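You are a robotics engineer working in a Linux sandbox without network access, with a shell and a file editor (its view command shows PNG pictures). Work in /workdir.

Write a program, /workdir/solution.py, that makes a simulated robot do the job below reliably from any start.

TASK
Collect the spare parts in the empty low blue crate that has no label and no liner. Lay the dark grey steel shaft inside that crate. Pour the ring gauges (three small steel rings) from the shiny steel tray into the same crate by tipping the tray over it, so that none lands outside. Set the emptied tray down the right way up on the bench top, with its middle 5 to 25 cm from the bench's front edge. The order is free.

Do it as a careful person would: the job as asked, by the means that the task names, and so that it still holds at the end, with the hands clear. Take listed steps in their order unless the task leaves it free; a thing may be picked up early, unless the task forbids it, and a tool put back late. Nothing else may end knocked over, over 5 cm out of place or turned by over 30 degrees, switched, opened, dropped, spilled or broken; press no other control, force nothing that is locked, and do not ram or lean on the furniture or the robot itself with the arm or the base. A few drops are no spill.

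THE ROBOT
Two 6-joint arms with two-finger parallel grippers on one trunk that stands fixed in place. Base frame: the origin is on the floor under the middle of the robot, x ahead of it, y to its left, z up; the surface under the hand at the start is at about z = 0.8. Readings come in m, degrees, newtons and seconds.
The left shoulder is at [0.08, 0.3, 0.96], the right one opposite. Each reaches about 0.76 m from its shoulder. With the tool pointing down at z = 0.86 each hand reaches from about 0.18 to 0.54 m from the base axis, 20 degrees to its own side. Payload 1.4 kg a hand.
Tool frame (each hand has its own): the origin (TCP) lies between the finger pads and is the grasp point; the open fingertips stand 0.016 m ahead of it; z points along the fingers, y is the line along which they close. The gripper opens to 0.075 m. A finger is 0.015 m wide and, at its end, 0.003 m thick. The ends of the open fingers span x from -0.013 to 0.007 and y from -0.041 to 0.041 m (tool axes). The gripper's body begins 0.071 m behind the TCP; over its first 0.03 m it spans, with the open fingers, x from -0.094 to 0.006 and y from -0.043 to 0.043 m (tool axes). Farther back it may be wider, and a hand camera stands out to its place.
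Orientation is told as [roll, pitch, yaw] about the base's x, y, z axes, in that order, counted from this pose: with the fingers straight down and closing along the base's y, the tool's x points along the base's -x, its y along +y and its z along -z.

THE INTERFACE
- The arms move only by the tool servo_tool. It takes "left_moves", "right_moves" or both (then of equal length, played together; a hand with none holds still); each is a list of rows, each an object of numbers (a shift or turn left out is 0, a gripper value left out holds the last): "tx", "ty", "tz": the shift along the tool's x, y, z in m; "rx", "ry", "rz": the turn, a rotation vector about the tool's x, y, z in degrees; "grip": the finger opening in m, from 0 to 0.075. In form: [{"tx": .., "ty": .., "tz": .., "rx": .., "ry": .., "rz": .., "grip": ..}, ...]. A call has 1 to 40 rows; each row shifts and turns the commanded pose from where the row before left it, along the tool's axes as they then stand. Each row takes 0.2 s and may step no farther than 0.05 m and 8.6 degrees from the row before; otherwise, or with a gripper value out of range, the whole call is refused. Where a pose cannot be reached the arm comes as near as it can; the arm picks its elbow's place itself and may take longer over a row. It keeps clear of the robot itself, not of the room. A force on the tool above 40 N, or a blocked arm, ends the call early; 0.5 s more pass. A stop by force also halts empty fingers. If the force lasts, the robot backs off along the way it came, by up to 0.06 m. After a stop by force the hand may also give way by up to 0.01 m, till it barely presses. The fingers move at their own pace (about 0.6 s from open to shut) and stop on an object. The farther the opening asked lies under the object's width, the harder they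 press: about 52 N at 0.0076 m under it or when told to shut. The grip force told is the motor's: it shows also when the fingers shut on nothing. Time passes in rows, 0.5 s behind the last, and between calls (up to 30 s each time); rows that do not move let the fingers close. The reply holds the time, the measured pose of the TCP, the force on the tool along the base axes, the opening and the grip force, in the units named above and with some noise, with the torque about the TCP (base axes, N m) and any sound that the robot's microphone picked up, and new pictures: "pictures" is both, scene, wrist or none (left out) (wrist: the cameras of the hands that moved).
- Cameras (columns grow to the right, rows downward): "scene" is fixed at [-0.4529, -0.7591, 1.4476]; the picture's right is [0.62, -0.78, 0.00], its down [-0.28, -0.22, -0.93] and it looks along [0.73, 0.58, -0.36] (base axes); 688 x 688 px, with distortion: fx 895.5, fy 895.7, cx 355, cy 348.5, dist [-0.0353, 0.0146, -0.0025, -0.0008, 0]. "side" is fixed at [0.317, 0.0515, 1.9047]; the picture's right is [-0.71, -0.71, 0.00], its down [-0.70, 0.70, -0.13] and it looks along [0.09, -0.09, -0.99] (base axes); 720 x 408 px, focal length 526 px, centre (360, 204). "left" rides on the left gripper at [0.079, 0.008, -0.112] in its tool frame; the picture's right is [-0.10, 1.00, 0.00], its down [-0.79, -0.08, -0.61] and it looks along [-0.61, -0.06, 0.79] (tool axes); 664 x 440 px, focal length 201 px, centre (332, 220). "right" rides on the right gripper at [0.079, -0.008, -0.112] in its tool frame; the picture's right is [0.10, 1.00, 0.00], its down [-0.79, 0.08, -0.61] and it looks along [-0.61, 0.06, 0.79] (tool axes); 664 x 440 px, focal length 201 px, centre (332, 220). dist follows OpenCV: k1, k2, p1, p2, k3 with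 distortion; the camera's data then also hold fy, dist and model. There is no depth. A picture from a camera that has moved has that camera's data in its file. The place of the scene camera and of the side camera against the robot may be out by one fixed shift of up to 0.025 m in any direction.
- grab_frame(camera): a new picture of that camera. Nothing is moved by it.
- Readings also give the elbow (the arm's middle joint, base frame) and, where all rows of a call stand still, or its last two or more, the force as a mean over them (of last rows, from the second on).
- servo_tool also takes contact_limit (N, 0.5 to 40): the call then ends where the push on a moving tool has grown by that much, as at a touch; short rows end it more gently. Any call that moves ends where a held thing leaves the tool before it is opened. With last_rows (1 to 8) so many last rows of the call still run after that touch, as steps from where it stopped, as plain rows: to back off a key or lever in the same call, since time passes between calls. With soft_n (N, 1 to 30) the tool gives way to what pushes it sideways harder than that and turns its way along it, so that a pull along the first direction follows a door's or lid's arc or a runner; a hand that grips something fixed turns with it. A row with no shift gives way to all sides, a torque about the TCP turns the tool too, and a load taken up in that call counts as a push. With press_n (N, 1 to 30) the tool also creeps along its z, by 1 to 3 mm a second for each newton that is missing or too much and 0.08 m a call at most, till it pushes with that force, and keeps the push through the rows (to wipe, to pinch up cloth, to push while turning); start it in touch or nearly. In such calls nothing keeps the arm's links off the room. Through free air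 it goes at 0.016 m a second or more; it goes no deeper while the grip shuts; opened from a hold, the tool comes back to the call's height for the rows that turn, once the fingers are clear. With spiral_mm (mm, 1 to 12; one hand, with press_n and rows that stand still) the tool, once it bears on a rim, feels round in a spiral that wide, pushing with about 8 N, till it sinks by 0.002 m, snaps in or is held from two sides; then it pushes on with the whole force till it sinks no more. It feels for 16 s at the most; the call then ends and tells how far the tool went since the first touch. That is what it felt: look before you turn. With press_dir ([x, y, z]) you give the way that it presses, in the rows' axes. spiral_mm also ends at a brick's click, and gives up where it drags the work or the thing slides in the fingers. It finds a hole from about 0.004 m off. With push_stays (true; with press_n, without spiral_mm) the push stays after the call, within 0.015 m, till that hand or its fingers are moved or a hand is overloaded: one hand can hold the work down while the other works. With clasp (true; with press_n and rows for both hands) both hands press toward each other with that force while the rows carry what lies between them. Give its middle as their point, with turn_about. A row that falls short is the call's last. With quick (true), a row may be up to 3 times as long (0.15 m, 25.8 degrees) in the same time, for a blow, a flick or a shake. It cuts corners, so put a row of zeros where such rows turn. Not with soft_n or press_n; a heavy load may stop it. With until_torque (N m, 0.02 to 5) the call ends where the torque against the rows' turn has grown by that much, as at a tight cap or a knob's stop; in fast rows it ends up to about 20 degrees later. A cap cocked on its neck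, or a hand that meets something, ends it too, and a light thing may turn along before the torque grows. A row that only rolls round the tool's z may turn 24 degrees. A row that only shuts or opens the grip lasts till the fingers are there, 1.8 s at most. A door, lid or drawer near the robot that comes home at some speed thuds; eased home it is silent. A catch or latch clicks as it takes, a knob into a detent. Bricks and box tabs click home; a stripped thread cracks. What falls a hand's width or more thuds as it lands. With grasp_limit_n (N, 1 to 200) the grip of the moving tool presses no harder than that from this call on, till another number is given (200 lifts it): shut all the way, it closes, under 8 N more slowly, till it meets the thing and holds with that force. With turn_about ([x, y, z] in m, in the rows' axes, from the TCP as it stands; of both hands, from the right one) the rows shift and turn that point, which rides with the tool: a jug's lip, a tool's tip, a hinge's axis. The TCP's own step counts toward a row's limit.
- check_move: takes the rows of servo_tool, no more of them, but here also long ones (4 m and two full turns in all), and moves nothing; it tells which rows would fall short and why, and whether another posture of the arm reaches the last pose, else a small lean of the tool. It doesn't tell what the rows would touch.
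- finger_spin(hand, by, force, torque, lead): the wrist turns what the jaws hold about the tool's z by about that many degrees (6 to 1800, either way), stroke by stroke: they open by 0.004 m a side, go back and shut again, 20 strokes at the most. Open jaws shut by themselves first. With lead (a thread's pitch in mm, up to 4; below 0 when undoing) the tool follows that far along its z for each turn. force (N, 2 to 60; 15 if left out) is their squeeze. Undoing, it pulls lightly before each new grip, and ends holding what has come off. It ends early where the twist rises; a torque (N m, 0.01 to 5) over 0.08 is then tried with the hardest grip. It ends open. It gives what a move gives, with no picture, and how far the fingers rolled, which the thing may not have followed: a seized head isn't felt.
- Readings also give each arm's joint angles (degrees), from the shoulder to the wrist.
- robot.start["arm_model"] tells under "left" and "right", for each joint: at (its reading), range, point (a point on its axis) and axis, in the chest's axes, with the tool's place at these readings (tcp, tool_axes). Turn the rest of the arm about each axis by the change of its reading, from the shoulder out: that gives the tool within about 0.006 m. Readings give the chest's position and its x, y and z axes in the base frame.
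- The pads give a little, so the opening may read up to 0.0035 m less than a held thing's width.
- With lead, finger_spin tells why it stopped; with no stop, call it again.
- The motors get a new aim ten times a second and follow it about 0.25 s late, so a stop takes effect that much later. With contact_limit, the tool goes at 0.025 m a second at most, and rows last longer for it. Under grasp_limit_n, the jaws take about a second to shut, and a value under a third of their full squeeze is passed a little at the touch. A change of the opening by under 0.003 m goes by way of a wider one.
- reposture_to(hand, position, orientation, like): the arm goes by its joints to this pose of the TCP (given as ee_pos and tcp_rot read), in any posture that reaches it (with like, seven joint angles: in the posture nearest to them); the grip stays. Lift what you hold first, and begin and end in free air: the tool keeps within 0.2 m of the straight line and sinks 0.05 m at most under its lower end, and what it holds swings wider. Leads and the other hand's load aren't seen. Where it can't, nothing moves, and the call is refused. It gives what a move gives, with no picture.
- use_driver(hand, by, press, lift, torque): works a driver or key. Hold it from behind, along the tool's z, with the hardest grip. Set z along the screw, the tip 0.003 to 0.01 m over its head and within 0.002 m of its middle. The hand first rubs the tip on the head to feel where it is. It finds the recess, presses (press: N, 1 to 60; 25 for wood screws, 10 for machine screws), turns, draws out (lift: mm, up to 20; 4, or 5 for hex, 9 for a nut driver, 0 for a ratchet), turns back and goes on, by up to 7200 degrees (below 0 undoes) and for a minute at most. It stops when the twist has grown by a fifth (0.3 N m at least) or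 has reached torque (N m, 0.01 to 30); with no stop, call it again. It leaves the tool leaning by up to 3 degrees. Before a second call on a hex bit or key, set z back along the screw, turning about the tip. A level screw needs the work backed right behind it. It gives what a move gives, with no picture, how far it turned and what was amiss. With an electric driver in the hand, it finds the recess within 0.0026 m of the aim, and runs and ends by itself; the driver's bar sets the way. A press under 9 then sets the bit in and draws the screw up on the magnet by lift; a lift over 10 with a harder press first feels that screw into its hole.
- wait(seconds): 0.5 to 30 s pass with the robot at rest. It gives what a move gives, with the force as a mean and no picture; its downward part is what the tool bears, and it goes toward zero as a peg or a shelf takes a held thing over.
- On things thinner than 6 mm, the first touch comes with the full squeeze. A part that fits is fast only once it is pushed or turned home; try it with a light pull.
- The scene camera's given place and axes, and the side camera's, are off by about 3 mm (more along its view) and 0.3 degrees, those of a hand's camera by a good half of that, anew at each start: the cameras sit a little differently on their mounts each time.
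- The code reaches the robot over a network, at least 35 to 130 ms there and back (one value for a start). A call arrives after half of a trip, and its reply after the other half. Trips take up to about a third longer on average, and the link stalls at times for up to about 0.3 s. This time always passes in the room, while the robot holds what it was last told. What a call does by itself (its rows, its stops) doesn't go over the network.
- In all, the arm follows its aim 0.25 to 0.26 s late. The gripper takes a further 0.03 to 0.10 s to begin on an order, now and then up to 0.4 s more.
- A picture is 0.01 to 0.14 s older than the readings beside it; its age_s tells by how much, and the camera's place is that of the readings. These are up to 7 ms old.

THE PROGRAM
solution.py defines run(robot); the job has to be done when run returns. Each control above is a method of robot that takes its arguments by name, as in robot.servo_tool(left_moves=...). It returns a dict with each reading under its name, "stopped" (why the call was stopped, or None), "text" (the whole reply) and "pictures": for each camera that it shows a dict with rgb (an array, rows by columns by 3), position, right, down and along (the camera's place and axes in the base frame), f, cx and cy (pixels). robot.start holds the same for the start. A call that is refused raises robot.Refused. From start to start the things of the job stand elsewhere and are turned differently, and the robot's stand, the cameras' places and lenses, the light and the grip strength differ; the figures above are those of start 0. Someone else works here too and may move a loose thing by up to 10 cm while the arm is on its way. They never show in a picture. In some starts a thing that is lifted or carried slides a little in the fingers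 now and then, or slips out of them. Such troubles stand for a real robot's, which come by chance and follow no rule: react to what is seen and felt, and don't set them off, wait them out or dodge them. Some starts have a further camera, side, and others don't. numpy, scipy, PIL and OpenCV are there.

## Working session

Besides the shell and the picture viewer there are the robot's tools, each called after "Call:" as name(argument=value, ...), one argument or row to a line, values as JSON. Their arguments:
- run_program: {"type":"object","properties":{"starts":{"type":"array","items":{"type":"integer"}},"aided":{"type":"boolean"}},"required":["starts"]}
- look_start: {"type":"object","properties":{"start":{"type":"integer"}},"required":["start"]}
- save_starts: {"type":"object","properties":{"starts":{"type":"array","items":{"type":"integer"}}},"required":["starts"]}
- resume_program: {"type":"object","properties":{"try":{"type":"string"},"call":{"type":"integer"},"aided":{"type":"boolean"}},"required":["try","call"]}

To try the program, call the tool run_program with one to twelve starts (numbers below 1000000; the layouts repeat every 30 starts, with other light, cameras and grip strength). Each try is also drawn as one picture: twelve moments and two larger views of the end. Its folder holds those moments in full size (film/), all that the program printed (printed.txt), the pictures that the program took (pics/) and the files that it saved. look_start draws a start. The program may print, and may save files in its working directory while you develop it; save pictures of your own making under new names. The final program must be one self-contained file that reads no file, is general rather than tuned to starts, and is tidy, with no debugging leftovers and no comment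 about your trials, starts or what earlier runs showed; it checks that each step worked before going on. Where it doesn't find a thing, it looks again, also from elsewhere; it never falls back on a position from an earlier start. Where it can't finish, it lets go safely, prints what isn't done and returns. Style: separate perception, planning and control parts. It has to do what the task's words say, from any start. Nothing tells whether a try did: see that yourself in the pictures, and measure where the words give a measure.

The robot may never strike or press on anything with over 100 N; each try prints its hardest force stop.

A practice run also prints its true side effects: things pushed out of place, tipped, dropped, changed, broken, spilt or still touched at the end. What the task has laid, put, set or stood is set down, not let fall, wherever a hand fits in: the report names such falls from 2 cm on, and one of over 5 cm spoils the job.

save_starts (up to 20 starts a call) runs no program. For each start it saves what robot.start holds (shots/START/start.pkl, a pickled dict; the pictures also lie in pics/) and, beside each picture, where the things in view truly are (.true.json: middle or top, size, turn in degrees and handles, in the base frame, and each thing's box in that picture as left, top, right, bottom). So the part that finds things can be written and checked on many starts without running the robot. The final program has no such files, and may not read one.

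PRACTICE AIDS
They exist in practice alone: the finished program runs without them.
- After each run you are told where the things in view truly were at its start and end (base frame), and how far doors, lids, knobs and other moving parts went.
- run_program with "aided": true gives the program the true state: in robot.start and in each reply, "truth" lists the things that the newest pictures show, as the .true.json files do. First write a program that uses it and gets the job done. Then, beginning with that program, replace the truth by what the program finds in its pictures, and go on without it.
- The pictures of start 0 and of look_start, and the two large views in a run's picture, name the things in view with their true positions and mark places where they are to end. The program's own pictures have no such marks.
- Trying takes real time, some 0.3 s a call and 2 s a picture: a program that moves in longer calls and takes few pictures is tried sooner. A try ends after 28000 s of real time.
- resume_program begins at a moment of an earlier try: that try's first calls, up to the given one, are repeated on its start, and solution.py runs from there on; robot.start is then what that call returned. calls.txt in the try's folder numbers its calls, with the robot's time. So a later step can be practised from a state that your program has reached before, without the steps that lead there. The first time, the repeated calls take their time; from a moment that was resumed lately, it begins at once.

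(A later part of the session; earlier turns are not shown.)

```bash
cd /workdir; cat src/a_head.py src/b_see.py
```

```text
"""Lay the dark shaft in the empty blue crate, pour the ring gauges after it and set the tray down.

The file has four parts: geometry and known sizes, perception (the hand cameras), planning (arm
kinematics, grasps and paths) and control (the hands, and the job's steps with their checks).
Lengths are in metres and angles in degrees; poses are in the robot's base frame.
"""
from collections import Counter
from contextlib import suppress
from dataclasses import dataclass
from functools import partial

import cv2
import numpy as np
from scipy.spatial.transform import Rotation

# ======================================================================================
# Geometry and known sizes
# ======================================================================================

X, Y, Z = np.eye(3)
DOWN = np.diag([-1.0, 1.0, -1.0])      # the tool's axes with the fingers straight down
SIDES = {"left": 1, "right": -1}

BENCH_Z = 0.8
CLUTTER_Z = BENCH_Z + 0.22              # other things on the bench are taken to be this tall
CRATE_RIM, CRATE_INNER, CRATE_FOOT = np.array([[0.302, 0.413], [0.259, 0.372], [0.294, 0.405]])
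CRATE_HEIGHT, CRATE_FLOOR = 0.075, 0.014
TRAY_RIM, TRAY_WALLS = np.array([[0.309, 0.141], [0.297, 0.127]])
TRAY_HEIGHT, TRAY_FLOOR = 0.045, 0.004
SHAFT_LENGTH, SHAFT_RADIUS = 0.25, 0.005
RING_RADIUS, RING_HEIGHT, RING_COUNT = 0.016, 0.010, 3
FINGER_TIP = 0.016                     # how far the fingertips stand ahead of the TCP


class Setback(Exception):
    """A step did not work or cannot be done; the job looks again and goes on from what it then sees."""


def required(finding, complaint):
    if finding is None:
        raise Setback(complaint)
    return finding


def turn(axis, degrees=None):
    """Rotation matrix about a unit axis, or from a rotation vector in degrees."""
    vector = np.asarray(axis, float) * (1.0 if degrees is None else degrees)
    return Rotation.from_rotvec(vector, degrees=True).as_matrix()


def turn_vector(matrix):
    return Rotation.from_matrix(matrix).as_rotvec(degrees=True)


def wrap(degrees, period=360.0):
    return (degrees + period / 2) % period - period / 2


def heading(degrees):
    return np.array([np.cos(np.radians(degrees)), np.sin(np.radians(degrees)), 0.0])


@dataclass(frozen=True)
class Pose:
    """A place p and the axes R (as columns) of a tool, a camera or a thing."""
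    p: np.ndarray
    R: np.ndarray

    @staticmethod
    def flat(x, y, z, yaw):
        return Pose(np.array([x, y, z], float), turn(Z, yaw))

    def __matmul__(self, other):
        return Pose(self.p + self.R @ other.p, self.R @ other.R)

    def inverse(self):
        return Pose(-self.R.T @ self.p, self.R.T)

    def to_world(self, points):
        return np.asarray(points) @ self.R.T + self.p

    def to_local(self, points):
        return (np.asarray(points) - self.p) @ self.R

    def shifted(self, shift):
        return Pose(self.p + shift, self.R)

    def blend(self, other, share):
        return Pose(self.p + share * (other.p - self.p),
                    turn(share * turn_vector(other.R @ self.R.T)) @ self.R)

    def facing_like(self, other):
        """The same pose of a thing whose two ends are alike, turned to point the other pose's way."""
        return self if self.R[:, 0] @ other.R[:, 0] > 0 else self @ Pose.flat(0, 0, 0, 180)

    def near(self, other, distance, angle):
        return (np.linalg.norm(self.p - other.p) < distance
                and np.linalg.norm(turn_vector(self.R.T @ other.R)) < angle)

    @property
    def yaw(self):
        return np.degrees(np.arctan2(self.R[1, 0], self.R[0, 0]))


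def tool_pose(reply, side):
    """The pose of a hand's TCP as the motors read it."""
    angles = Rotation.from_euler("xyz", reply[side + "_tcp_rot"], degrees=True)
    return Pose(np.array(reply[side + "_ee_pos"], float), angles.as_matrix() @ DOWN)


def tool_roll(side, joints):
    """How far the tool is rolled back about its z against the wrist."""
    return SIDES[side] * np.asarray(joints)[..., -1]


def bias_pose(bias, roll):
    """Where a hand truly is in its read frame.

    The bias, a rotation vector and a shift, comes from the arm: it does not roll with the tool.
    """
    spin = turn(Z, roll)
    return Pose(spin @ bias[3:], turn(spin @ bias[:3]))


def box_corners(xs, ys, zs):
    return np.array([[x, y, z] for x in xs for y in ys for z in zs], float)


def outside_by(points, size):
    """How far points lie outside a rectangle round the origin, seen from above; negative inside."""
    beyond = abs(points[..., :2]) - np.asarray(size) / 2
    return np.linalg.norm(np.maximum(beyond, 0), axis=-1) + np.minimum(beyond.max(-1), 0)


def outline(size, corner, step=0.01):
    """Points along the straight parts of a rounded rectangle, and their outward normals."""
    points, normals = [], []
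    for axis in (0, 1):
        half = size[1 - axis] / 2 - corner
        for sign in (1, -1):
            normal = sign * np.eye(3)[axis]
            for along in np.linspace(-half, half, int(2 * half / step) + 1):
                points.append(normal * size[axis] / 2 + along * np.eye(3)[1 - axis])
                normals.append(normal)
    return np.array(points), np.array(normals)


# ======================================================================================
# Perception
# ======================================================================================

LOOSE, FIXED = [0.1, 0.1, 20.0], [0.003, 0.003, 0.3]      # spreads of a thing's x, y and yaw
NEW_BIAS = [4.0] * 3 + [0.004] * 3                          # spreads of a hand's bias: not yet measured,
OLD_BIAS = [1.5] * 3 + [0.006] * 3                          # measured in another posture,
FRESH_BIAS = [0.5] * 3 + [0.002] * 3                        # and measured in this one
WIDE_SEARCH, NARROW_SEARCH = (36, 24, 14, 8, 4, 3), (14, 8, 4, 3)
UNSEEN = -1000.0                                            # the pixel place of a point behind the camera


def ramp(value, low, high):
    return np.clip((value - low) / (high - low), 0, 1).astype(np.float32)


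class View:
    """A hand camera's picture as colour maps.

    The hand truly lies a little off its reading: bias holds that, and spread how far it may be out.
    """

    def __init__(self, reply, side, bias, spread):
        picture = reply["pictures"][side]
        self.side, self.bias, self.spread = side, bias, spread
        self.read, self.roll = tool_pose(reply, side), tool_roll(side, reply[side + "_joint angles"])
        axes = np.column_stack([picture[k] for k in ("right", "down", "along")])
        camera = Pose(np.array(picture["position"], float), Rotation.from_matrix(axes).as_matrix())
        self.mount = self.read.inverse() @ camera
        self.focal, self.centre = picture["f"], np.array([picture["cx"], picture["cy"]]) - 0.5
        self.rgb = picture["rgb"]
        red, green, blue = cv2.split(cv2.GaussianBlur(self.rgb.astype(np.float32), (0, 0), 0.7))
        self.maps = {
            "blue": ramp((blue - np.maximum(red, 0.8 * green)) / (blue + 15), 0.10, 0.45),
            "green": ramp((green - np.maximum(red, 0.75 * blue)) / (green + 15), 0.06, 0.20),
            "pale": (red + 10) / (green + 10),
            "grey": ramp((red + 10) / (green + 10), 0.55, 0.95),
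            "white": np.minimum(np.minimum(red, green), blue) / 255,
            "shade": np.log(green + 15),
            "free": self._free_of_gripper(reply[side + "_opening"]),
        }

    def _free_of_gripper(self, opening):
        half = opening / 2
        parts = [box_corners((-0.094, 0.006), (-0.043, 0.043), (-0.071, -0.085)),
                 box_corners((-0.07, -0.015), (-0.03, 0.03), (-0.085, -0.15))]
        for sign in (1, -1):
            parts.append(np.vstack([
                box_corners((-0.013, 0.007), (sign * half, sign * (half + 0.003)), (FINGER_TIP,)),
                box_corners((-0.06, 0.008), (sign * half, sign * (half + 0.025)), (-0.06, -0.08))]))
        mask = np.ones(self.rgb.shape[:2], np.uint8)
        for part in parts:
            pixels = self._pixels(self.mount.to_local(part)).round().astype(np.int32)
            cv2.fillConvexPoly(mask, cv2.convexHull(pixels), 0)
        return cv2.erode(mask, np.ones((7, 7), np.uint8), borderValue=0).astype(np.float32)

    def _pixels(self, local):
        depth = local[..., 2:]
        pixels = local[..., :2] / np.maximum(depth, 0.01) * self.focal + self.centre
        return np.where(depth > 0.01, pixels, UNSEEN)

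    def correct(self, bias):
        self.bias, self.spread = bias, FRESH_BIAS

    def tool(self, bias=None):
        return self.read @ bias_pose(self.bias if bias is None else bias, self.roll)

    def camera(self, bias=None):
        return self.tool(bias) @ self.mount

    def project(self, points, bias=None):
        return self._pixels(self.camera(bias).to_local(points))

    def covered_by(self, points):
        """The pixels that the convex body round the points covers."""
        pixels = self.project(points)
        pixels = pixels[(pixels != UNSEEN).all(1)].round().astype(np.int32)
        mask = np.zeros(self.rgb.shape[:2], np.uint8)
        if len(pixels) > 2:
            cv2.fillConvexPoly(mask, cv2.convexHull(pixels), 1)
        return mask > 0

    def ignore(self, points):
        """Leave out what a body in the foreground hides."""
        self.maps["free"] *= 1 - cv2.dilate(self.covered_by(points).astype(np.uint8), np.ones((9, 9), np.uint8))

    def at_pixels(self, name, pixels):
        grid = np.ascontiguousarray(pixels, np.float32).reshape(len(pixels), -1, 2)
        return cv2.remap(self.maps[name], grid, None, cv2.INTER_LINEAR).reshape(pixels.shape[:-1])

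    def sample(self, name, points):
        return self.at_pixels(name, self.project(points))


class Plan:
    """A top view grid over part of the bench; rows run along x and columns along y."""

    def __init__(self, low, high, step):
        self.step = step
        axes = [np.arange(low[k], high[k], step) for k in (0, 1)]
        self.xy = np.stack(np.meshgrid(*axes, indexing="ij"), -1)

    def draw(self, view, name, z):
        return view.sample(name, np.dstack([self.xy, np.full(self.xy.shape[:2], z)]))

    def stencil(self, size, yaw, radius):
        """A turned rectangle of ones in the middle of a square that reaches out to the radius."""
        count = int(radius / self.step) + 1
        ticks = np.arange(-count, count + 1) * self.step
        local = np.stack(np.meshgrid(ticks, ticks, indexing="ij"), -1) @ turn(Z, yaw)[:2, :2]
        return ramp((np.asarray(size) / 2 - abs(local)).min(-1), -self.step / 2, self.step / 2)

    def peak(self, score):
        index = np.unravel_index(np.argmax(score), score.shape)
        return score[index], self.xy[index]


def mean_under(image, stencil):
    return cv2.filter2D(image, -1, stencil / stencil.sum(), borderType=cv2.BORDER_CONSTANT)


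@dataclass
class Edges:
    """Model edges in a thing's frame, across which a colour map falls toward the normal."""
    points: np.ndarray
    normals: np.ndarray
    colour: str
    contrast: float
    reach: float = np.inf              # an edge that has look-alikes is sought only this near


def crate_edges(eye):
    def facing(points, normals):
        return ((eye - points) * normals).sum(1)

    rim, rim_out = outline(CRATE_RIM, 0.035)
    foot, foot_out = outline(CRATE_FOOT, 0.035)
    inner, inner_out = outline(CRATE_INNER, 0.015)
    far, near = facing(rim, rim_out) < 0.018, facing(rim, rim_out) > 0.04
    low, behind = facing(foot, foot_out) > 0.022, facing(inner, inner_out) < 0
    return [Edges(rim[far] + CRATE_HEIGHT * Z, rim_out[far], "blue", 0.4),
            Edges(foot[low] + 0.009 * Z, foot_out[low], "blue", 0.4),
            Edges(rim[near] + CRATE_HEIGHT * Z, rim_out[near], "shade", 0.2, 8),
            Edges(inner[behind] + CRATE_HEIGHT * Z, -inner_out[behind], "shade", 0.2, 8)]


def tray_edges(_eye):
    rim, outward = outline(TRAY_RIM, 0.02, 0.007)
    return [Edges(rim + TRAY_HEIGHT * Z, outward, "white", 0.2)]


def match_edges(view, bias, pose, edges, reach):
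    """Find each model edge point in the picture, within reach pixels across the edge."""
    points, normals = pose.to_world(edges.points), edges.normals @ pose.R.T
    pixels = view.project(points, bias)
    tangent = view.project(points + 0.002 * np.cross(normals, pose.R[:, 2]), bias) - pixels
    tangent /= np.linalg.norm(tangent, axis=1, keepdims=True) + 1e-9
    across = tangent[:, ::-1] * [1, -1]
    outward = view.project(points + 0.002 * normals, bias) - pixels
    across *= np.sign((across * outward).sum(1, keepdims=True))
    offsets = np.arange(-reach - 1.5, reach + 1.6, 0.5)
    line = pixels[:, None] + offsets[:, None] * across[:, None]
    profile = np.mean([view.at_pixels(edges.colour, line + k * tangent[:, None]) for k in (-1.5, 0, 1.5)], 0)
    free = view.at_pixels("free", line) > 0.99
    fall = (profile[:, :-6] - profile[:, 6:]) * free[:, :-6] * free[:, 6:] / edges.contrast
    offsets = offsets[3:-3]
    best = np.argmax(np.tanh(fall / 2) * (1 - 0.4 * (offsets / reach) ** 2), axis=1)
    strength = np.clip(fall[np.arange(len(best)), best], 0, 1)
    seen = free[:, free.shape[1] // 2]
    return edges.points[seen], (pixels + offsets[best, None] * across)[seen], across[seen], strength[seen]


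@dataclass
class Fit:
    """A fitted pose with the views' biases, how many edge points were in view, and how many agree."""
    pose: Pose
    biases: np.ndarray
    seen: int
    agreeing: int

    @property
    def share(self):
        return self.agreeing / max(self.seen, 30)


def best_fit(fits):
    return max(fits, key=lambda fit: fit.agreeing - 2 * (fit.seen - fit.agreeing))


def fit_thing(views, model, guess, spread, reaches):
    """Fit a thing that stands on the bench, and the views' biases, to the edges in the views.

    The spread says how far the guess may be out; reaches are the distances in pixels within which
    the edges are sought, round by round.
    """
    start = np.concatenate([[*guess.p[:2], guess.yaw]] + [view.bias for view in views])
    spreads = np.concatenate([spread] + [view.spread for view in views])

    def unpack(state):
        values = start + state * spreads
        return Pose.flat(values[0], values[1], BENCH_Z, values[2]), values[3:].reshape(-1, 6)

    def misses(state):
        pose, biases = unpack(state)
        return np.concatenate([((views[k].project(pose.to_world(points), biases[k]) - found) * across).sum(1)
                               for k, points, found, across, _ in matches])

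    state = np.zeros(len(start))
    for reach in reaches:
        pose, biases = unpack(state)
        matches = [(k, *match_edges(view, biases[k], pose, edges, reach)) for k, view in enumerate(views)
                   for edges in model(pose.to_local(view.camera(biases[k]).p))
                   if len(edges.points) and reach <= edges.reach]
        strength = np.concatenate([match[-1] for match in matches])
        for scale in (reach, reach / 2, reach / 4):
            miss = misses(state)
            slopes = np.column_stack([(misses(state + 1e-3 * unit) - miss) / 1e-3 for unit in np.eye(len(state))])
            weight = (strength / 3 / (1 + (miss / scale) ** 2)) ** 2
            state = state - np.linalg.solve(slopes.T * weight @ slopes + np.eye(len(state)),
                                            slopes.T @ (weight * miss) + state)
    return Fit(*unpack(state), len(strength), int(((abs(misses(state)) < 2) & (strength > 0.4)).sum()))


def best_guesses(plan, score_at, yaws, count):
    """The best few distinct poses under a score map that depends on the yaw."""
    peaks = sorted(((*plan.peak(score_at(yaw)), yaw) for yaw in yaws), key=lambda peak: -peak[0])
    guesses = []
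    for _, place, yaw in peaks:
        if all(np.linalg.norm(place - g.p[:2]) > 0.04 or abs(wrap(yaw - g.yaw, 180)) > 20 for g in guesses):
            guesses.append(Pose.flat(*place, BENCH_Z, yaw))
    return guesses[:count]


def crate_is_bare(views, fit):
    """True if the fitted crate's floor and outer walls are blue all over: no liner and no label."""
    floor = box_corners(np.linspace(-0.1, 0.1, 12), np.linspace(-0.15, 0.15, 16), (CRATE_FLOOR,))
    wall, outward = outline(CRATE_FOOT, 0.03)
    for view, bias in zip(views, fit.biases):
        eye = fit.pose.to_local(view.camera(bias).p)
        facing = wall[((eye - wall) * outward).sum(1) > 0.08]
        for points, least in ((floor, 0.75), (facing + 0.04 * Z, 0.85)):
            pixels = view.project(fit.pose.to_world(points), bias)
            if len(points) and (seen := view.at_pixels("free", pixels) > 0.5).sum() > 10:
                if (view.at_pixels("blue", pixels)[seen] > 0.3).mean() < least:
                    return False
    return True


def crate_fits(views):
    """Fits of the crate to the large blue patches within reach, the likeliest patch first."""
    plan = Plan((0.05, -0.7), (0.95, 0.7), 0.01)
    blue = np.zeros(plan.xy.shape[:2], np.float32)
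    for view in views:
        levels = (BENCH_Z, BENCH_Z + CRATE_HEIGHT)
        known = np.min([plan.draw(view, "free", z) for z in levels], 0)
        blue += known * (2 * np.min([plan.draw(view, "blue", z) for z in levels], 0) - 1)
    within_reach = (abs(plan.xy[..., 1]) < 0.35) & (plan.xy[..., 0] < 0.7)

    def score_at(yaw):
        inside, around = (plan.stencil(CRATE_RIM + grow, yaw, 0.33) for grow in (0, 0.1))
        return (mean_under(blue, inside) - mean_under(blue, around - inside)) * within_reach

    nudges = [Pose.flat(x, y, 0, 0) for x, y in ((0, 0), (0.03, 0), (-0.03, 0), (0, 0.03), (0, -0.03))]
    for guess in best_guesses(plan, score_at, range(-90, 90, 6), 4):
        yield best_fit(fit_thing(views, crate_edges, guess @ nudge, LOOSE, WIDE_SEARCH) for nudge in nudges)


def find_crate(views):
    """The bare low blue crate, or None. As its size is known, it also corrects the views' biases."""
    for fit in crate_fits(views):
        if fit.share > 0.7 and crate_is_bare(views, fit):
            for view, bias in zip(views, fit.biases):
                view.correct(bias)
            return fit.pose
    return None


def correct_by_crate(view, crate):
    """Correct the view's bias, if the crate shows where it is believed to be."""
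    fit = best_fit(fit_thing([view], crate_edges, crate, FIXED, WIDE_SEARCH[skip:]) for skip in range(4))
    change = fit.biases[0] - view.bias
    if fit.share > 0.7 and np.linalg.norm(change[:3]) < 4.5 and np.linalg.norm(change[3:]) < 0.02:
        view.correct(fit.biases[0])


def refind_crate(view, crate):
    """The crate, where it was or elsewhere, in a view whose bias is known; or None."""
    fit = best_fit([fit_thing([view], crate_edges, crate, LOOSE, NARROW_SEARCH), next(crate_fits([view]))])
    return fit.pose.facing_like(crate) if fit.share > 0.6 else None


def find_tray(view, expected=None):
    """The tray, upright on the bench, by its bright rim round bare steel; or None."""
    middle = 0.25 * SIDES[view.side]
    plan = Plan((0.1, middle - 0.6), (0.85, middle + 0.6), 0.006)
    z = BENCH_Z + TRAY_HEIGHT
    free = plan.draw(view, "free", z)
    bright = (plan.draw(view, "white", z) - 0.45) * free
    steel = (1 - 2 * np.maximum(plan.draw(view, "green", z), plan.draw(view, "blue", z))) * free

    def score_at(yaw):
        inside, rim, around = (plan.stencil(TRAY_RIM + grow, yaw, 0.2) for grow in (-0.022, 0.002, 0.04))
        return (2 * mean_under(bright, rim - inside) + 0.5 * mean_under(steel, inside)
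                - mean_under(np.maximum(bright, 0), around - rim) - 0.3 * mean_under(steel, around - rim))

    guesses = best_guesses(plan, score_at, range(-90, 90, 4), 3)
    known = [] if expected is None else [expected]
    for guess in guesses:
        starts = [start @ Pose.flat(slide, 0, 0, 0) for start in (guess, *known) for slide in np.linspace(-0.1, 0.1, 15)]
        best = best_fit(fit_thing([view], tray_edges, start, LOOSE, NARROW_SEARCH) for start in starts)
        if best.share > 0.8:
            if view.spread is not FRESH_BIAS:
                view.correct(best.biases[0])
            return best.pose
    return None


@dataclass
class BenchEdge:
    """The bench's front edge: a level unit vector into the bench, and the edge's place along it."""
    inward: np.ndarray
    offset: float

    def depth(self, points):
        return np.asarray(points)[..., :2] @ self.inward[:2] - self.offset


def find_bench_edge(views):
    """The straight line at which the green mat begins, or None."""
    offsets, along = np.arange(0.15, 0.55, 0.004), np.arange(-0.8, 0.55, 0.01)
    best = (0.1, None)
    for angle in np.arange(-20, 20.1, 1.0):
        points = offsets[:, None, None] * heading(angle) + along[:, None] * heading(angle + 90) + BENCH_Z * Z
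        rise = 0
        for view in views:
            green, free = view.sample("green", points), view.sample("free", points)
            rise = rise + ((green[4:] - green[:-4]) * free[4:] * free[:-4]).mean(1)
        rise = np.convolve(rise, np.ones(3) / 3, "same")
        if rise.max() > best[0]:
            best = (rise.max(), BenchEdge(heading(angle), offsets[np.argmax(rise) + 2]))
    return best[1]


class Clutter:
    """Where on the bench there is something other than bare mat, the crate and the tray."""

    def __init__(self, views, edge, crate, tray):
        self.plan = Plan((0.1, -0.95), (1.0, 0.95), 0.005)
        bare, seen = np.zeros((2, *self.plan.xy.shape[:2]), bool)
        for view in views:
            hidden = view.maps["free"] < 0.5
            for pose, size, height in ((crate, CRATE_RIM, CRATE_HEIGHT), (tray, TRAY_RIM, TRAY_HEIGHT)):
                if pose is not None:
                    around = outline(size + 0.012, 0, 0.02)[0]
                    hidden |= view.covered_by(pose.to_world(np.vstack([around, around + height * Z])))
            view.maps["open"] = (~hidden).astype(np.float32)
            seen |= self.plan.draw(view, "open", BENCH_Z) > 0.5
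            green, pale = self.plan.draw(view, "green", BENCH_Z) > 0.5, self.plan.draw(view, "pale", BENCH_Z)
            if green.any():
                bare |= green & (pale < np.median(pale[green]) + 0.13)
        taken = (seen & ~bare & (edge.depth(self.plan.xy) > 0.015)).astype(np.uint8)
        self.gaps = {}
        for bulky, cells in ((False, 3), (True, 8)):
            kept = cv2.morphologyEx(taken, cv2.MORPH_OPEN, np.ones((cells, cells), np.uint8))
            self.gaps[bulky] = cv2.distanceTransform(1 - kept, cv2.DIST_L2, 5) * self.plan.step

    def distance(self, points, bulky=True):
        """The level distance to the nearest bulky thing, or else to the nearest thing of any size."""
        index = np.round((points[..., :2] - self.plan.xy[0, 0]) / self.plan.step).astype(int)
        index = np.clip(index, 0, np.array(self.plan.xy.shape[:2]) - 1)
        return self.gaps[bulky][index[..., 0], index[..., 1]]


def find_shaft(view, z, allowed, expected=None):
    """A lone grey bar of the shaft's size, level at height z, on mat or crate; or None.

    allowed tells for points on the bench whether the shaft is sought there.
    """
    middle = 0.175 * SIDES[view.side]
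    plan = Plan((0.15, middle - 0.525), (0.8, middle + 0.525), 0.003)
    grey, free = plan.draw(view, "grey", z), plan.draw(view, "free", z) * allowed(plan.xy)
    grey = cv2.blur(grey, (2, 2))

    def score_at(yaw):
        across = heading(yaw + 90)[1::-1] * 0.014 / plan.step
        flanks = [cv2.warpAffine(np.maximum(grey, 1 - free), np.c_[np.eye(2), sign * across], grey.shape[::-1])
                  for sign in (1, -1)]
        ridge = np.maximum(grey * free - np.maximum(*flanks), 0)
        return mean_under(ridge, plan.stencil((0.14, 0.004), yaw, 0.072))

    for guess in best_guesses(plan, score_at, range(-90, 90, 4), 3):
        shaft = trace_shaft(view, Pose(np.r_[guess.p[:2], z], guess.R), allowed, expected)
        if shaft is not None:
            return shaft
    return None


def trace_shaft(view, line, allowed, expected):
    """Follow a grey bar along a guessed line and place the shaft's middle on it; or None."""
    along, across = np.arange(-0.3, 0.3, 0.002), np.arange(-0.024, 0.0241, 0.001)
    grid = box_corners(along, across, (0,)).reshape(len(along), len(across), 3)
    for width in (8, 5, 3):
        points = line.to_world(grid)
        grey, free = view.sample("grey", points), view.sample("free", points) * allowed(points)
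        core = cv2.blur(grey * free, (7, 3))
        flank = cv2.blur(np.maximum(grey, 1 - free), (3, 3))
        middle = np.arange(len(across) // 2 - width, len(across) // 2 + width + 1)
        ridge = core[:, middle] - np.maximum(flank[:, middle - 14], flank[:, middle + 14])
        bar = ridge.max(1) > 0.3
        if bar.sum() < 30:
            return None
        weight = np.maximum(ridge[bar] - 0.7 * ridge[bar].max(1, keepdims=True), 0)
        offset, keep = weight @ across[middle] / weight.sum(1), np.ones(bar.sum())
        for _ in range(5):
            slope, shift = np.polyfit(along[bar], offset, 1, w=keep)
            keep = 1 / (1 + ((offset - slope * along[bar] - shift) / 0.002) ** 2)
        line = line @ Pose.flat(0, shift, 0, np.degrees(slope))
    core = cv2.blur(np.maximum(grey, 1 - free), (7, 1))[:, len(across) // 2]
    bare = (core < 0.6) & (core - grey[:, [10, -11]].mean(1) < 0.12)
    count = int(SHAFT_LENGTH / 0.002)
    score = np.convolve(bar * 1.0 - bare, np.ones(count), "same")
    if score.max() < 0.35 * count:
        return None
    likely = along[score > score.max() - 2]
    wanted = likely.mean() if expected is None or np.ptp(likely) < 0.02 else line.to_local(expected.p)[0]
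    return line @ Pose.flat(np.clip(wanted, likely.min(), likely.max()), 0, 0, 0)


def rings_in_crate(views, crate, shaft):
    """The number of grey discs on the crate's blue floor."""
    plan = Plan(-CRATE_INNER / 2, CRATE_INNER / 2, 0.002)
    points = crate.to_world(np.dstack([plan.xy, np.full(plan.xy.shape[:2], CRATE_FLOOR + 0.008)]))
    clear = True if shaft is None else outside_by(shaft.to_local(points), (SHAFT_LENGTH + 0.02, 0.018)) > 0
    greys = [ramp(view.sample("pale", points), 0.75, 0.95) * view.sample("free", points) for view in views]
    ticks = np.arange(-8, 9) * plan.step
    disc = (np.hypot(*np.meshgrid(ticks, ticks)) < RING_RADIUS - 0.001).astype(np.float32)
    for count in range(RING_COUNT):
        score, place = plan.peak(np.max([mean_under(grey * clear, disc) for grey in greys], 0))
        if score < 0.36:
            return count
        clear = clear & (np.linalg.norm(plan.xy - place, axis=-1) > RING_RADIUS + 0.005)
    return RING_COUNT


def turn_in_hand(view, held):
    """How far the tray has turned about the fingers' closing axis from its pose held in the tool.

    At the right angle, the edges of the wall opposite the fingers run straight along the model's.
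    """
    along, up = np.arange(-0.12, 0.14, 0.004), np.arange(-0.008, 0.06, 0.001)
    wall = box_corners(along, (-np.sign(held.inverse().p[1]) * TRAY_WALLS[1] / 2,), up).reshape(len(along), -1, 3)

    def alignment(angle):
        points = (view.tool() @ Pose(np.zeros(3), turn(Y, angle)) @ held).to_world(wall)
        free = view.sample("free", points) > 0.99
        slope = np.tanh(8 * np.diff(view.sample("shade", points))) * free[:, 1:] * free[:, :-1]
        return (slope.sum(0) ** 2).sum() / max((slope ** 2).sum(), 1) / np.sqrt(free.mean() + 0.1)

    return max(np.arange(-30.0, 31), key=alignment)


def first(findings):
    return next((finding for finding in findings if finding is not None), None)


def side_of(pose):
    return "left" if pose.p[1] > 0 else "right"


class Scene:
    """What one look round has shown of the bench; further views fill in what is still missing."""

    def __init__(self):
        self.views = []
        self.crate = self.edge = self.clutter = self.tray = self.shaft = None
        self.rings = 0

    def add(self, left, right):
        """Take in a view of each hand, if the two show the crate and the bench's edge."""
        crate = find_crate([left, right])
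        edge = crate and (self.edge or find_bench_edge([left, right]))
        if edge is None:
            return
        self.crate, self.edge = crate, edge
        self.views += [left, right]
        self.tray = self.tray or first(find_tray(view) for view in (right, left))
        self.clutter = Clutter(self.views, edge, crate, self.tray)
        self.shaft = self.shaft or first(self.shaft_in(view) for view in (left, right))
        self.rings = rings_in_crate(self.views, crate, self.shaft)

    def shaft_in(self, view, expected=None):
        grounds = ((CRATE_FLOOR, self.in_crate), (0.0, self.on_mat))
        return first(find_shaft(view, BENCH_Z + ground + SHAFT_RADIUS, allowed, expected) for ground, allowed in grounds)

    def _from_crate(self, points):
        return (points[..., :2] - self.crate.p[:2]) @ self.crate.R[:2, :2]

    def in_crate(self, points, slack=0.0):
        return outside_by(self._from_crate(points), CRATE_INNER) < slack

    def on_mat(self, points):
        return ((self.edge.depth(points) > 0.004) & (outside_by(self._from_crate(points), CRATE_RIM) > -0.015)
                & (self.clutter.distance(points) > 0))

    def crate_gap(self, points, hollow):
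        local = self.crate.to_local(points)
        gap = np.maximum(outside_by(local, CRATE_RIM), local[..., 2] - CRATE_HEIGHT)
        return np.maximum(gap, -outside_by(local, CRATE_INNER)) if hollow else gap

    def clutter_gap(self, points):
        return np.maximum(self.clutter.distance(points), points[..., 2] - CLUTTER_Z)
```

```bash
cd /workdir; cat src/c_plan.py src/d_ctl.py
```

```text
# ======================================================================================
# Planning
# ======================================================================================

JOINT_LIMITS = np.array([[-148, 173], [-88, 118], [2, 175], [-88, 88], [2, 178], [-118, 118.0]])
UPPER_ARM, FOREARM, WRIST_LINK, SHOULDER_OUT, ELBOW_OFFSET = 0.264, 0.2522, 0.074, 0.02, 13.76
WRIST_IN_TOOL = np.array([-0.0437, 0.0, -0.1664])
SHAFT_OPENING, WALL_OPENING = 0.036, 0.04
SHAFT_POINTS = box_corners(np.linspace(-SHAFT_LENGTH / 2, SHAFT_LENGTH / 2, 17), (0,), (0,))
TRAY_POINTS = np.vstack([outline(size, 0, 0.018)[0] + share * TRAY_HEIGHT * Z
                         for size, share in ((TRAY_RIM, 1), (TRAY_WALLS, 0.5), (TRAY_WALLS, 0))])
SAFE_TILTS, POURING_TILTS = (45, 60, 72), (84, 94, 102, 108, 114, 120, 125)    # rings leave past upright
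VIEWPOINTS = ((0.32, 0.21, 1.05, 16, 0), (0.44, 0.15, 1.0, 8, 0), (0.31, 0.38, 1.05, 16, -12))   # x, y, z, lean, yaw
TRAY_SAG = 10.0                        # how far the wrist gives under the tray with the tool level


def arm_base(side):
    return np.array([0.06, 0.3 * SIDES[side], 0.96])


def arm_joints(side, p, R):
    """Inverse kinematics for one pose or many: the joint angles, and the reach that is left."""
    sign = SIDES[side]
    wrist = p + R @ WRIST_IN_TOOL - arm_base(side)
    swing = np.arctan2(wrist[..., 1], wrist[..., 0])
    outward = np.stack([np.cos(swing), np.sin(swing), 0 * swing], -1)
    lateral = np.cross(Z, outward)
    x, z = R[..., 0], R[..., 2]
    dip = (np.arctan2((z * outward).sum(-1), z[..., 2]) + 0.4 * np.pi) % (2 * np.pi) - 0.4 * np.pi
    x_unrolled = np.cos(dip)[..., None] * outward - np.sin(dip)[..., None] * Z
    roll = np.arctan2((x * np.cross(z, x_unrolled)).sum(-1), (x * x_unrolled).sum(-1))
    out = np.hypot(wrist[..., 0], wrist[..., 1]) - SHOULDER_OUT - WRIST_LINK * np.sin(dip)
    up = wrist[..., 2] - WRIST_LINK * np.cos(dip)
    span = np.hypot(out, up)
    bend = np.arccos(np.clip((span ** 2 - UPPER_ARM ** 2 - FOREARM ** 2) / (2 * UPPER_ARM * FOREARM), -1, 1))
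    shoulder = np.arctan2(out, up) - np.arctan2(FOREARM * np.sin(bend), UPPER_ARM + FOREARM * np.cos(bend))
    elbow = bend + np.radians(ELBOW_OFFSET)
    sideways = np.pi / 2 + sign * np.arcsin(np.clip((z * lateral).sum(-1), -1, 1))
    joints = np.stack([-sign * swing, shoulder, elbow, dip - shoulder - elbow, sideways, -sign * roll], -1)
    return np.degrees(joints), UPPER_ARM + FOREARM - span


def arm_pose(side, joints):
    """Forward kinematics."""
    sign = SIDES[side]
    swing, shoulder, elbow, wrist, sideways, roll = joints
    plane = turn(Z, -sign * swing)
    links = ((UPPER_ARM, shoulder), (FOREARM, shoulder + elbow - ELBOW_OFFSET),
             (WRIST_LINK, shoulder + elbow + wrist))
    place = SHOULDER_OUT * X + sum(length * turn(Y, angle) @ Z for length, angle in links)
    axes = plane @ turn(Y, links[2][1]) @ turn(X, -sign * (sideways - 90)) @ turn(Z, -sign * roll)
    return Pose(arm_base(side) + plane @ place - axes @ WRIST_IN_TOOL, axes)


def biased_joints(side, bias, p, R):
    """Inverse kinematics of true poses: the joint readings at which a hand with this bias comes there."""
    joints, reach = arm_joints(side, p, R)
    for _ in range(2):
        spin = turn(np.multiply.outer(tool_roll(side, joints), Z))
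        wrist = R @ spin @ turn(-bias[:3])
        joints, reach = arm_joints(side, p - wrist @ bias[3:], wrist @ np.swapaxes(spin, -1, -2))
    return joints, reach


def hand_points(opening):
    """Points on the outside of the fingers, the gripper's body, its camera and the wrist."""
    parts = []
    for share in np.linspace(0, 1, 6):
        half = opening / 2 + 0.003 + 0.019 * share
        parts.append(box_corners(np.linspace(-0.013 - 0.081 * share ** 1.5, 0.007, 4), (-half, half),
                                 (FINGER_TIP - 0.087 * share,)))
    parts.append(box_corners(np.linspace(-0.094, 0.006, 6), np.linspace(-0.045, 0.045, 5), (-0.071, -0.1)))
    parts.append(box_corners((0.03, 0.06, 0.08, 0.1), (-0.025, 0, 0.025), (-0.1, -0.135)))
    parts.append(box_corners((-0.08, -0.008), (-0.035, 0.035), (-0.13, -0.16, -0.19, -0.22, -0.26)))
    return np.vstack(parts)


def motor_points(side, p, R):
    """Points round the motor that stands out from the wrist and does not roll with the tool."""
    joints = arm_joints(side, p, R)[0]
    angles = np.stack([-SIDES[side] * joints[..., 0], joints[..., 1:4].sum(-1)], -1)
    motor = box_corners((-0.06, -0.105), (-0.03, 0.03), (-0.03, 0.03))
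    return riding(p + R @ WRIST_IN_TOOL, Rotation.from_euler("ZY", angles, degrees=True).as_matrix(), motor)


def stacked(poses):
    return np.array([pose.p for pose in poses]), np.array([pose.R for pose in poses])


def riding(p, R, points):
    return np.einsum("...ij,kj->...ki", R, points) + p[..., None, :]


def loaded_points(held, points):
    """Points on the shut hand and on the thing that it holds."""
    return np.vstack([hand_points(0.005), held.to_world(points)])


class Planner:
    """Plans true poses of one hand."""

    def __init__(self, side, bias, scene):
        self.side, self.bias, self.scene = side, bias, scene

    def joints(self, p, R):
        return biased_joints(self.side, self.bias, p, R)

    def strain(self, p, R, sag=0.0):
        """Zero for poses well within reach, and growing beyond. sag is the wrist's under a level load."""
        joints, reach = self.joints(p, R)
        joints[..., 3] -= sag * np.hypot(R[..., 0, 2], R[..., 1, 2])
        spare = np.minimum(joints - JOINT_LIMITS[:, 0], JOINT_LIMITS[:, 1] - joints).min(-1)
        return np.maximum(0.012 - reach, 0) + 0.004 * np.maximum(3 - spare, 0)

    def crowding(self, p, R, points, margin, hollow=False):
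        """How far points that ride on the tool come within the margin of the crate or the clutter."""
        if self.scene is None:
            return np.zeros(len(p))
        world = riding(p, R, points)
        near_crate = margin - self.scene.crate_gap(world, hollow).min(-1)
        near_clutter = 0.03 - self.scene.clutter_gap(np.hstack([world, motor_points(self.side, p, R)])).min(-1)
        return np.maximum(near_crate, 0) + 0.5 * np.maximum(near_clutter, 0)

    def eased(self, pose, points, margin, sag=0.0, back=0.35, inward=None):
        """The nearest pose, drawn in toward the arm's base or raised, that is in reach and clear."""
        inward = (arm_base(self.side) - pose.p) * [1, 1, 0] if inward is None else inward
        draw, rise, _ = box_corners(np.arange(0, back + 1e-6, 0.01), np.arange(0, 0.26, 0.01), (0,)).T
        p = pose.p + draw[:, None] * inward / np.linalg.norm(inward) + rise[:, None] * Z
        R = np.broadcast_to(pose.R, (len(p), 3, 3))
        strain, crowding = self.strain(p, R, sag), self.crowding(p, R, points, margin)
        best = np.argmin(np.hypot(draw, rise) + 60 * strain + 15 * crowding)
        if strain[best] > 0.015 or crowding[best] > margin:
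            raise Setback(f"there is no free way for the {self.side} hand")
        return Pose(p[best], pose.R)

    def route(self, start, goal, points, margin, sag=0.0):
        """Waypoints from near the start to the goal, each eased; the tool rolls the way that the wrist can."""
        ends = [self.joints(pose.p, pose.R)[0] for pose in (start, goal)]
        count = int(max(np.linalg.norm(goal.p - start.p) / 0.06, abs(ends[1] - ends[0])[3:].max() / 20)) + 1
        path = []
        for share in np.arange(1, count) / count:
            joints = ends[0] + share * (ends[1] - ends[0])
            axes = arm_pose(self.side, joints).R @ bias_pose(self.bias, tool_roll(self.side, joints)).R
            path.append(self.eased(Pose(start.p + share * (goal.p - start.p), axes), points, margin, sag))
        return path + [goal]

    def cheapest(self, poses, costs, points, margin, above):
        """The index and cost of the best of the poses, which must be in reach a little above as well."""
        p, R = stacked(poses)
        strain = self.strain(p, R) + 0.2 * self.strain(p + above * Z, R)
        total = costs + 6000 * strain + 3000 * self.crowding(p, R, points, margin, hollow=True)
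        total[self.strain(p, R) > 0.008] = np.inf
        return int(np.argmin(total)), total.min()

    def survey_pose(self, viewpoint):
        """A tool pose from which the hand's camera overlooks the bench."""
        (x, y, z, lean, yaw), sign = viewpoint, SIDES[self.side]
        pose = Pose(np.array([x, y * sign, z]), turn(Z, yaw * sign) @ turn(Y, -lean) @ DOWN)
        return self.eased(pose, hand_points(0.0), 0.04)

    # ---- the shaft

    def shaft_grasp(self, shaft):
        """The tool's pose on the shaft's middle, with the fingertips down on the surface; or None."""
        tips = box_corners((-0.013, 0.007), (-0.008, 0.008), (FINGER_TIP,))
        poses, costs = [], []
        for flip in (0, 180):
            for lean in range(-20, 31, 10):
                for roll in range(-30, 31, 5):
                    axes = shaft.R @ turn(Z, flip) @ turn(X, roll) @ turn(Y, -lean) @ DOWN
                    lowest = ((tips - [-0.003, 0, 0]) @ axes.T)[:, 2].min()
                    depth = (lowest + SHAFT_RADIUS) / axes[2, 2]
                    poses.append(Pose(shaft.p - axes @ [-0.003, 0, depth], axes))
                    costs.append(0.6 * abs(lean) + abs(roll) + 0.05 * abs(wrap(shaft.yaw + flip)))
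        best, cost = self.cheapest(poses, np.array(costs), hand_points(SHAFT_OPENING), 0.012, 0.09)
        return poses[best] if np.isfinite(cost) else None

    def shaft_place(self, held, start):
        """The tool's pose for laying the shaft along the crate's near side; held is the shaft in the tool."""
        crate, poses, costs = self.scene.crate, [], []
        level = held.inverse()
        for x in np.linspace(-0.06, 0.06, 7):
            for y in (-0.02, 0, 0.02):
                for yaw in (-100, -90, -80, 80, 90, 100):
                    for roll in range(-40, 41, 10):
                        shaft = crate @ Pose(np.array([x, y, CRATE_FLOOR + SHAFT_RADIUS]), turn(Z, yaw) @ turn(X, roll))
                        poses.append(shaft @ level)
                        slant = np.degrees(np.arcsin(abs(poses[-1].R[2, 1])))
                        costs.append(300 * shaft.p[0] + 200 * abs(y) + slant + 0.3 * abs(abs(yaw) - 90))
        points = np.vstack([hand_points(SHAFT_OPENING), held.to_world(SHAFT_POINTS)])
        rolls = self.joints(*stacked([start, *poses]))[0][:, 5]
        costs = np.array(costs) + 0.1 * abs(rolls[1:] - rolls[0])
        best, cost = self.cheapest(poses, costs, points, 0.025, 0.09)
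        return poses[best] if np.isfinite(cost) else None

    # ---- the tray

    def tray_grasp(self, tray):
        """The tray's pose with its far end along x, and the tool's pose on one of its long walls; or None.

        The tool leans back toward the robot as far as the reach allows: the wrist then has that
        much more travel left for tipping.
        """
        options, costs = [], []
        for flip in (0, 180):
            turned = tray @ Pose.flat(0, 0, 0, flip)
            for wall in (-1, 1):
                for along in (-0.03, -0.045):
                    for lean in range(-16, 21, 2):
                        axes = turn(Y, -lean) @ DOWN
                        tips = box_corners((-0.013, 0.007), (0,), (FINGER_TIP,)) @ axes.T
                        place = [along, wall * TRAY_WALLS[1] / 2, TRAY_FLOOR + 0.002 - tips[:, 2].min()]
                        options.append((turned, turned @ Pose(np.array(place), axes)))
                        costs.append(lean - 5 * wall * SIDES[self.side] + 0.1 * abs(turned.yaw) + 400 * abs(along))
        poses = [tool for _, tool in options]
        best, cost = self.cheapest(poses, np.array(costs), hand_points(WALL_OPENING), 0.012, 0.035)
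        return options[best] if np.isfinite(cost) else None

    def tray_hover(self, tray, grasp):
        """The tool's pose with the open fingers just over the wall and the tray's near end in view."""
        inward = -tray.R[:, 0]
        return self.eased(grasp.shifted(0.06 * Z + 0.04 * inward), hand_points(WALL_OPENING), 0.01, inward=inward)

    def lifting_path(self, tray, held):
        """Tool poses that raise the tray off the bench, its far end a little ahead."""
        points = loaded_points(held, TRAY_POINTS)
        heel = Pose.flat(-TRAY_WALLS[0] / 2, 0, 0, 0)
        poses = [tray @ heel @ Pose(rise * Z, turn(Y, -tilt)) @ heel.inverse() @ held.inverse()
                 for rise, tilt in ((0.02, 0), (0.045, 4), (0.075, 10), (0.1, 17))]
        return poses[:1] + [self.eased(pose, points, 0.015, TRAY_SAG, inward=-tray.R[:, 0]) for pose in poses[1:]]

    def tipped(self, held, lip, tilt):
        """The tool's pose that holds the tray's near lip at a place, tipped in the arm's own plane."""
        ray = lip - arm_base(self.side)
        sideways = held.inverse().p[1] / np.hypot(*ray[:2])
        axes = turn(Z, np.degrees(np.arctan2(ray[1], ray[0]) + np.arcsin(sideways))) @ turn(Y, -tilt)
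        return Pose(lip - axes @ [-TRAY_RIM[0] / 2, 0, TRAY_HEIGHT], axes) @ held.inverse()

    def tipping_path(self, held):
        """Tool poses that tip the tray with its lip low and well inside the crate: up to and past upright."""
        points, options = loaded_points(held, TRAY_POINTS), []
        for x, y, z in box_corners((0, 0.025, 0.05), (-0.05, 0, 0.05, 0.1), (CRATE_HEIGHT + 0.02,)):
            lip = self.scene.crate.to_world([x, -y * SIDES[self.side], z])
            with suppress(Setback):
                pose = self.eased(self.tipped(held, lip, 114), points, 0.025, TRAY_SAG, back=0)
                upright = self.tipped(held, lip, POURING_TILTS[0])
                options.append(((pose @ held).p[2] + 0.15 * abs(y) - 0.3 * x + 3 * self.strain(upright.p, upright.R), lip))
        lip = required(min(options, key=lambda option: option[0], default=None), "the crate is out of reach")[1]
        return ([self.eased(self.tipped(held, lip, tilt), points, 0.025, TRAY_SAG) for tilt in SAFE_TILTS],
                [self.eased(self.tipped(held, lip, tilt), points, 0.025, TRAY_SAG, back=0.02) for tilt in POURING_TILTS])

    def tray_place(self, held):
        """The tool's pose for standing the tray on bare mat, its middle about 15 cm from the edge; or None."""
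        edge, poses, costs = self.scene.edge, [], []
        outward = np.cross(Z, edge.inward) * SIDES[self.side]
        foot = np.vstack([outline(TRAY_RIM * share, 0, 0.02)[0] for share in (1, 0.5)])
        for depth in (0.12, 0.14, 0.16, 0.18):
            for offset in np.arange(0.02, 0.71, 0.02):
                for yaw in range(-90, 91, 15):
                    tray = Pose((edge.offset + depth) * edge.inward + offset * outward + BENCH_Z * Z, turn(Z, yaw))
                    ground = tray.to_world(foot)
                    room = min(self.scene.clutter.distance(ground, False).min(), edge.depth(ground).min() + 0.015,
                               outside_by(self.scene.crate.to_local(ground), CRATE_RIM).min() - 0.01)
                    if room > 0.005:
                        poses.append(tray @ held.inverse())
                        costs.append(1500 * max(0.04 - room, 0) + 200 * abs(depth - 0.15) + 0.1 * abs(yaw)
                                     + 40 * offset)
        if not poses:
            return None
        best, cost = self.cheapest(poses, np.array(costs), hand_points(WALL_OPENING), 0.015, 0.06)
        return poses[best] if np.isfinite(cost) else None


# ======================================================================================
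# Control
# ======================================================================================

ATTEMPTS = 4
MOST_ROWS = 40
FEELING_STEP = 0.007


class Hand:
    """Moves one hand through true poses, making up for its bias and for the give of its joints."""

    def __init__(self, robot, side):
        self.robot, self.side, self.reply = robot, side, robot.start
        self.bias = np.zeros(6)
        self.aim = tool_pose(self.reply, side)         # the pose that the robot was last told
        self.give = np.zeros(6)                        # joint angles reached, less those told
        self.trail = []                                # the poses passed since a thing was taken

    @property
    def pose(self):
        roll = tool_roll(self.side, self.reply[self.side + "_joint angles"])
        return tool_pose(self.reply, self.side) @ bias_pose(self.bias, roll)

    @property
    def opening(self):
        return self.reply[self.side + "_opening"]

    @property
    def holding(self):
        return bool(self.trail) and self.opening > 0.001

    def _joints(self, pose):
        return arm_joints(self.side, pose.p, pose.R)[0]

    def _aim_for(self, pose):
        """What to tell the robot so that the hand truly comes to the pose."""
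        joints = biased_joints(self.side, self.bias, pose.p, pose.R)[0] - self.give
        joints = np.clip(joints, JOINT_LIMITS[:, 0] + 1, JOINT_LIMITS[:, 1] - 1)
        joints[2] = max(joints[2], ELBOW_OFFSET + 12)
        return arm_pose(self.side, joints)

    def _rows(self, path, step, angle):
        """Rows that lead through the poses, each within the step and the angle."""
        rows = []
        for pose in path:
            start, self.aim = self.aim, self._aim_for(pose)
            whole = start.inverse() @ self.aim
            count = int(np.ceil(max(np.linalg.norm(whole.p) / step, np.linalg.norm(turn_vector(whole.R)) / angle, 1)))
            for k in range(count):
                move = start.blend(self.aim, k / count).inverse() @ start.blend(self.aim, (k + 1) / count)
                values = map(float, [*move.p, *turn_vector(move.R)])
                rows.append(dict(zip(("tx", "ty", "tz", "rx", "ry", "rz"), values)))
        return rows

    def _send(self, rows, **options):
        for begin in range(0, len(rows), MOST_ROWS):
            try:
                self.reply = self.robot.servo_tool(**{self.side + "_moves": rows[begin:begin + MOST_ROWS]}, **options)
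            except self.robot.Refused as refusal:
                raise Setback(f"a move was refused: {refusal}") from refusal
            trouble = self.reply["stopped"] or first(t for t in ("out of reach", "leant on") if t in self.reply["text"])
            if trouble:
                raise Setback(f"a move of the {self.side} hand ended badly ({trouble})")
            if self.trail and not self.holding:
                raise Setback(f"the {self.side} hand has lost what it held")

    def _arrive(self, pose):
        """Check that a move through free air has come to its pose, and note the joints' give there."""
        if np.linalg.norm(self.pose.p - pose.p) > (0.06 if self.trail else 0.028):
            raise Setback(f"something holds up the {self.side} hand")
        self.give = self._joints(tool_pose(self.reply, self.side)) - self._joints(self.aim)

    def move(self, path, step=0.04, angle=8.0, opening=None):
        rows = self._rows(path, step, angle)
        if opening is not None:
            rows[0]["grip"] = opening
        self._send(rows)
        self._arrive(path[-1])

    def settle(self, pose, within=0.004):
        for _ in range(3):
            if np.linalg.norm(self.pose.p - pose.p) < within:
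                break
            self.move([pose], 0.015, 4.0)

    def carry(self, path, step=0.02, angle=4.0):
        """Go through the poses one by one, so that the give follows the changing load."""
        for pose in path:
            self.move([pose], step, angle)
            self.trail.append(pose)

    def there_and_back(self, out, back):
        """Go out slowly, rest a second and come back, all in one call.

        With a load held far out, the joints give so much that a call ending there counts as blocked.
        """
        self._send(self._rows(out, 0.04, 4.5) + [{}] * 5 + self._rows(back, 0.045, 8.0))
        self._arrive(back[-1])

    def touch_down(self, place, depth):
        """Aim under the place by the depth, and lower still until the fingers or the held thing bear."""
        self._send(self._rows([place.shifted(-depth * Z)], 0.007, 4.0))
        for further in FEELING_STEP * np.arange(1, 5):
            height = self.pose.p[2]
            self._send(self._rows([place.shifted(-(depth + further) * Z)], 0.004, 4.0))
            if height - self.pose.p[2] < 0.4 * FEELING_STEP:
                break
        else:
            raise Setback(f"the {self.side} hand meets no surface")
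        if self.pose.p[2] > place.p[2] + 0.025:
            raise Setback(f"the {self.side} hand comes to rest too high")

    def take(self, thinnest, thickest, name):
        """Shut the fingers, and check by their opening that they hold the named thing."""
        self._send([{"grip": 0.0}, {}, {}])
        if not thinnest < self.opening < thickest:
            raise Setback(f"the fingers missed the {name}")
        self.trail = [self.pose]

    def set_down(self, place, opening):
        """Lower the held thing until the surface bears it, and let go."""
        self.give = np.zeros(6)
        self.touch_down(place, 0.003)
        self.release(opening)

    def release(self, opening):
        self.trail = []
        self._send([{"grip": opening}, {}, {}])

    def look(self, spread):
        self._send([{}], pictures="wrist")
        return View(self.reply, self.side, self.bias, spread)

    def steady(self):
        """After a stop it is unknown what pose the robot aims at: tell it outright to stay where it is."""
        self.reply = self.robot.wait(seconds=0.5)
        if not self.holding:
            self.trail, self.give = [], np.zeros(6)
        self.aim = self._aim_for(self.pose)
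        angles = Rotation.from_matrix(self.aim.R @ DOWN.T).as_euler("xyz", degrees=True)
        for _ in range(2):
            with suppress(self.robot.Refused):
                self.reply = self.robot.reposture_to(hand=self.side, position=self.aim.p.tolist(),
                                                     orientation=angles.tolist(),
                                                     like=self.reply[self.side + "_joint angles"])
                if not self.reply["stopped"]:
                    return
        self.aim = tool_pose(self.reply, self.side)

    def _insist(self, action, *arguments):
        try:
            action(*arguments)
        except Setback:
            self.steady()

    def recover(self):
        """After a setback: take what is still held back the way it came, and let go of it there."""
        self.steady()
        for pose in self.trail[:0:-1]:
            if self.holding:
                self._insist(self.move, [pose], 0.02, 4.0)
        if self.holding:
            self._insist(self.set_down, self.trail[0], SHAFT_OPENING)
        if self.holding or 0.001 < self.opening < 0.025:
            self._insist(self.release, SHAFT_OPENING)
```

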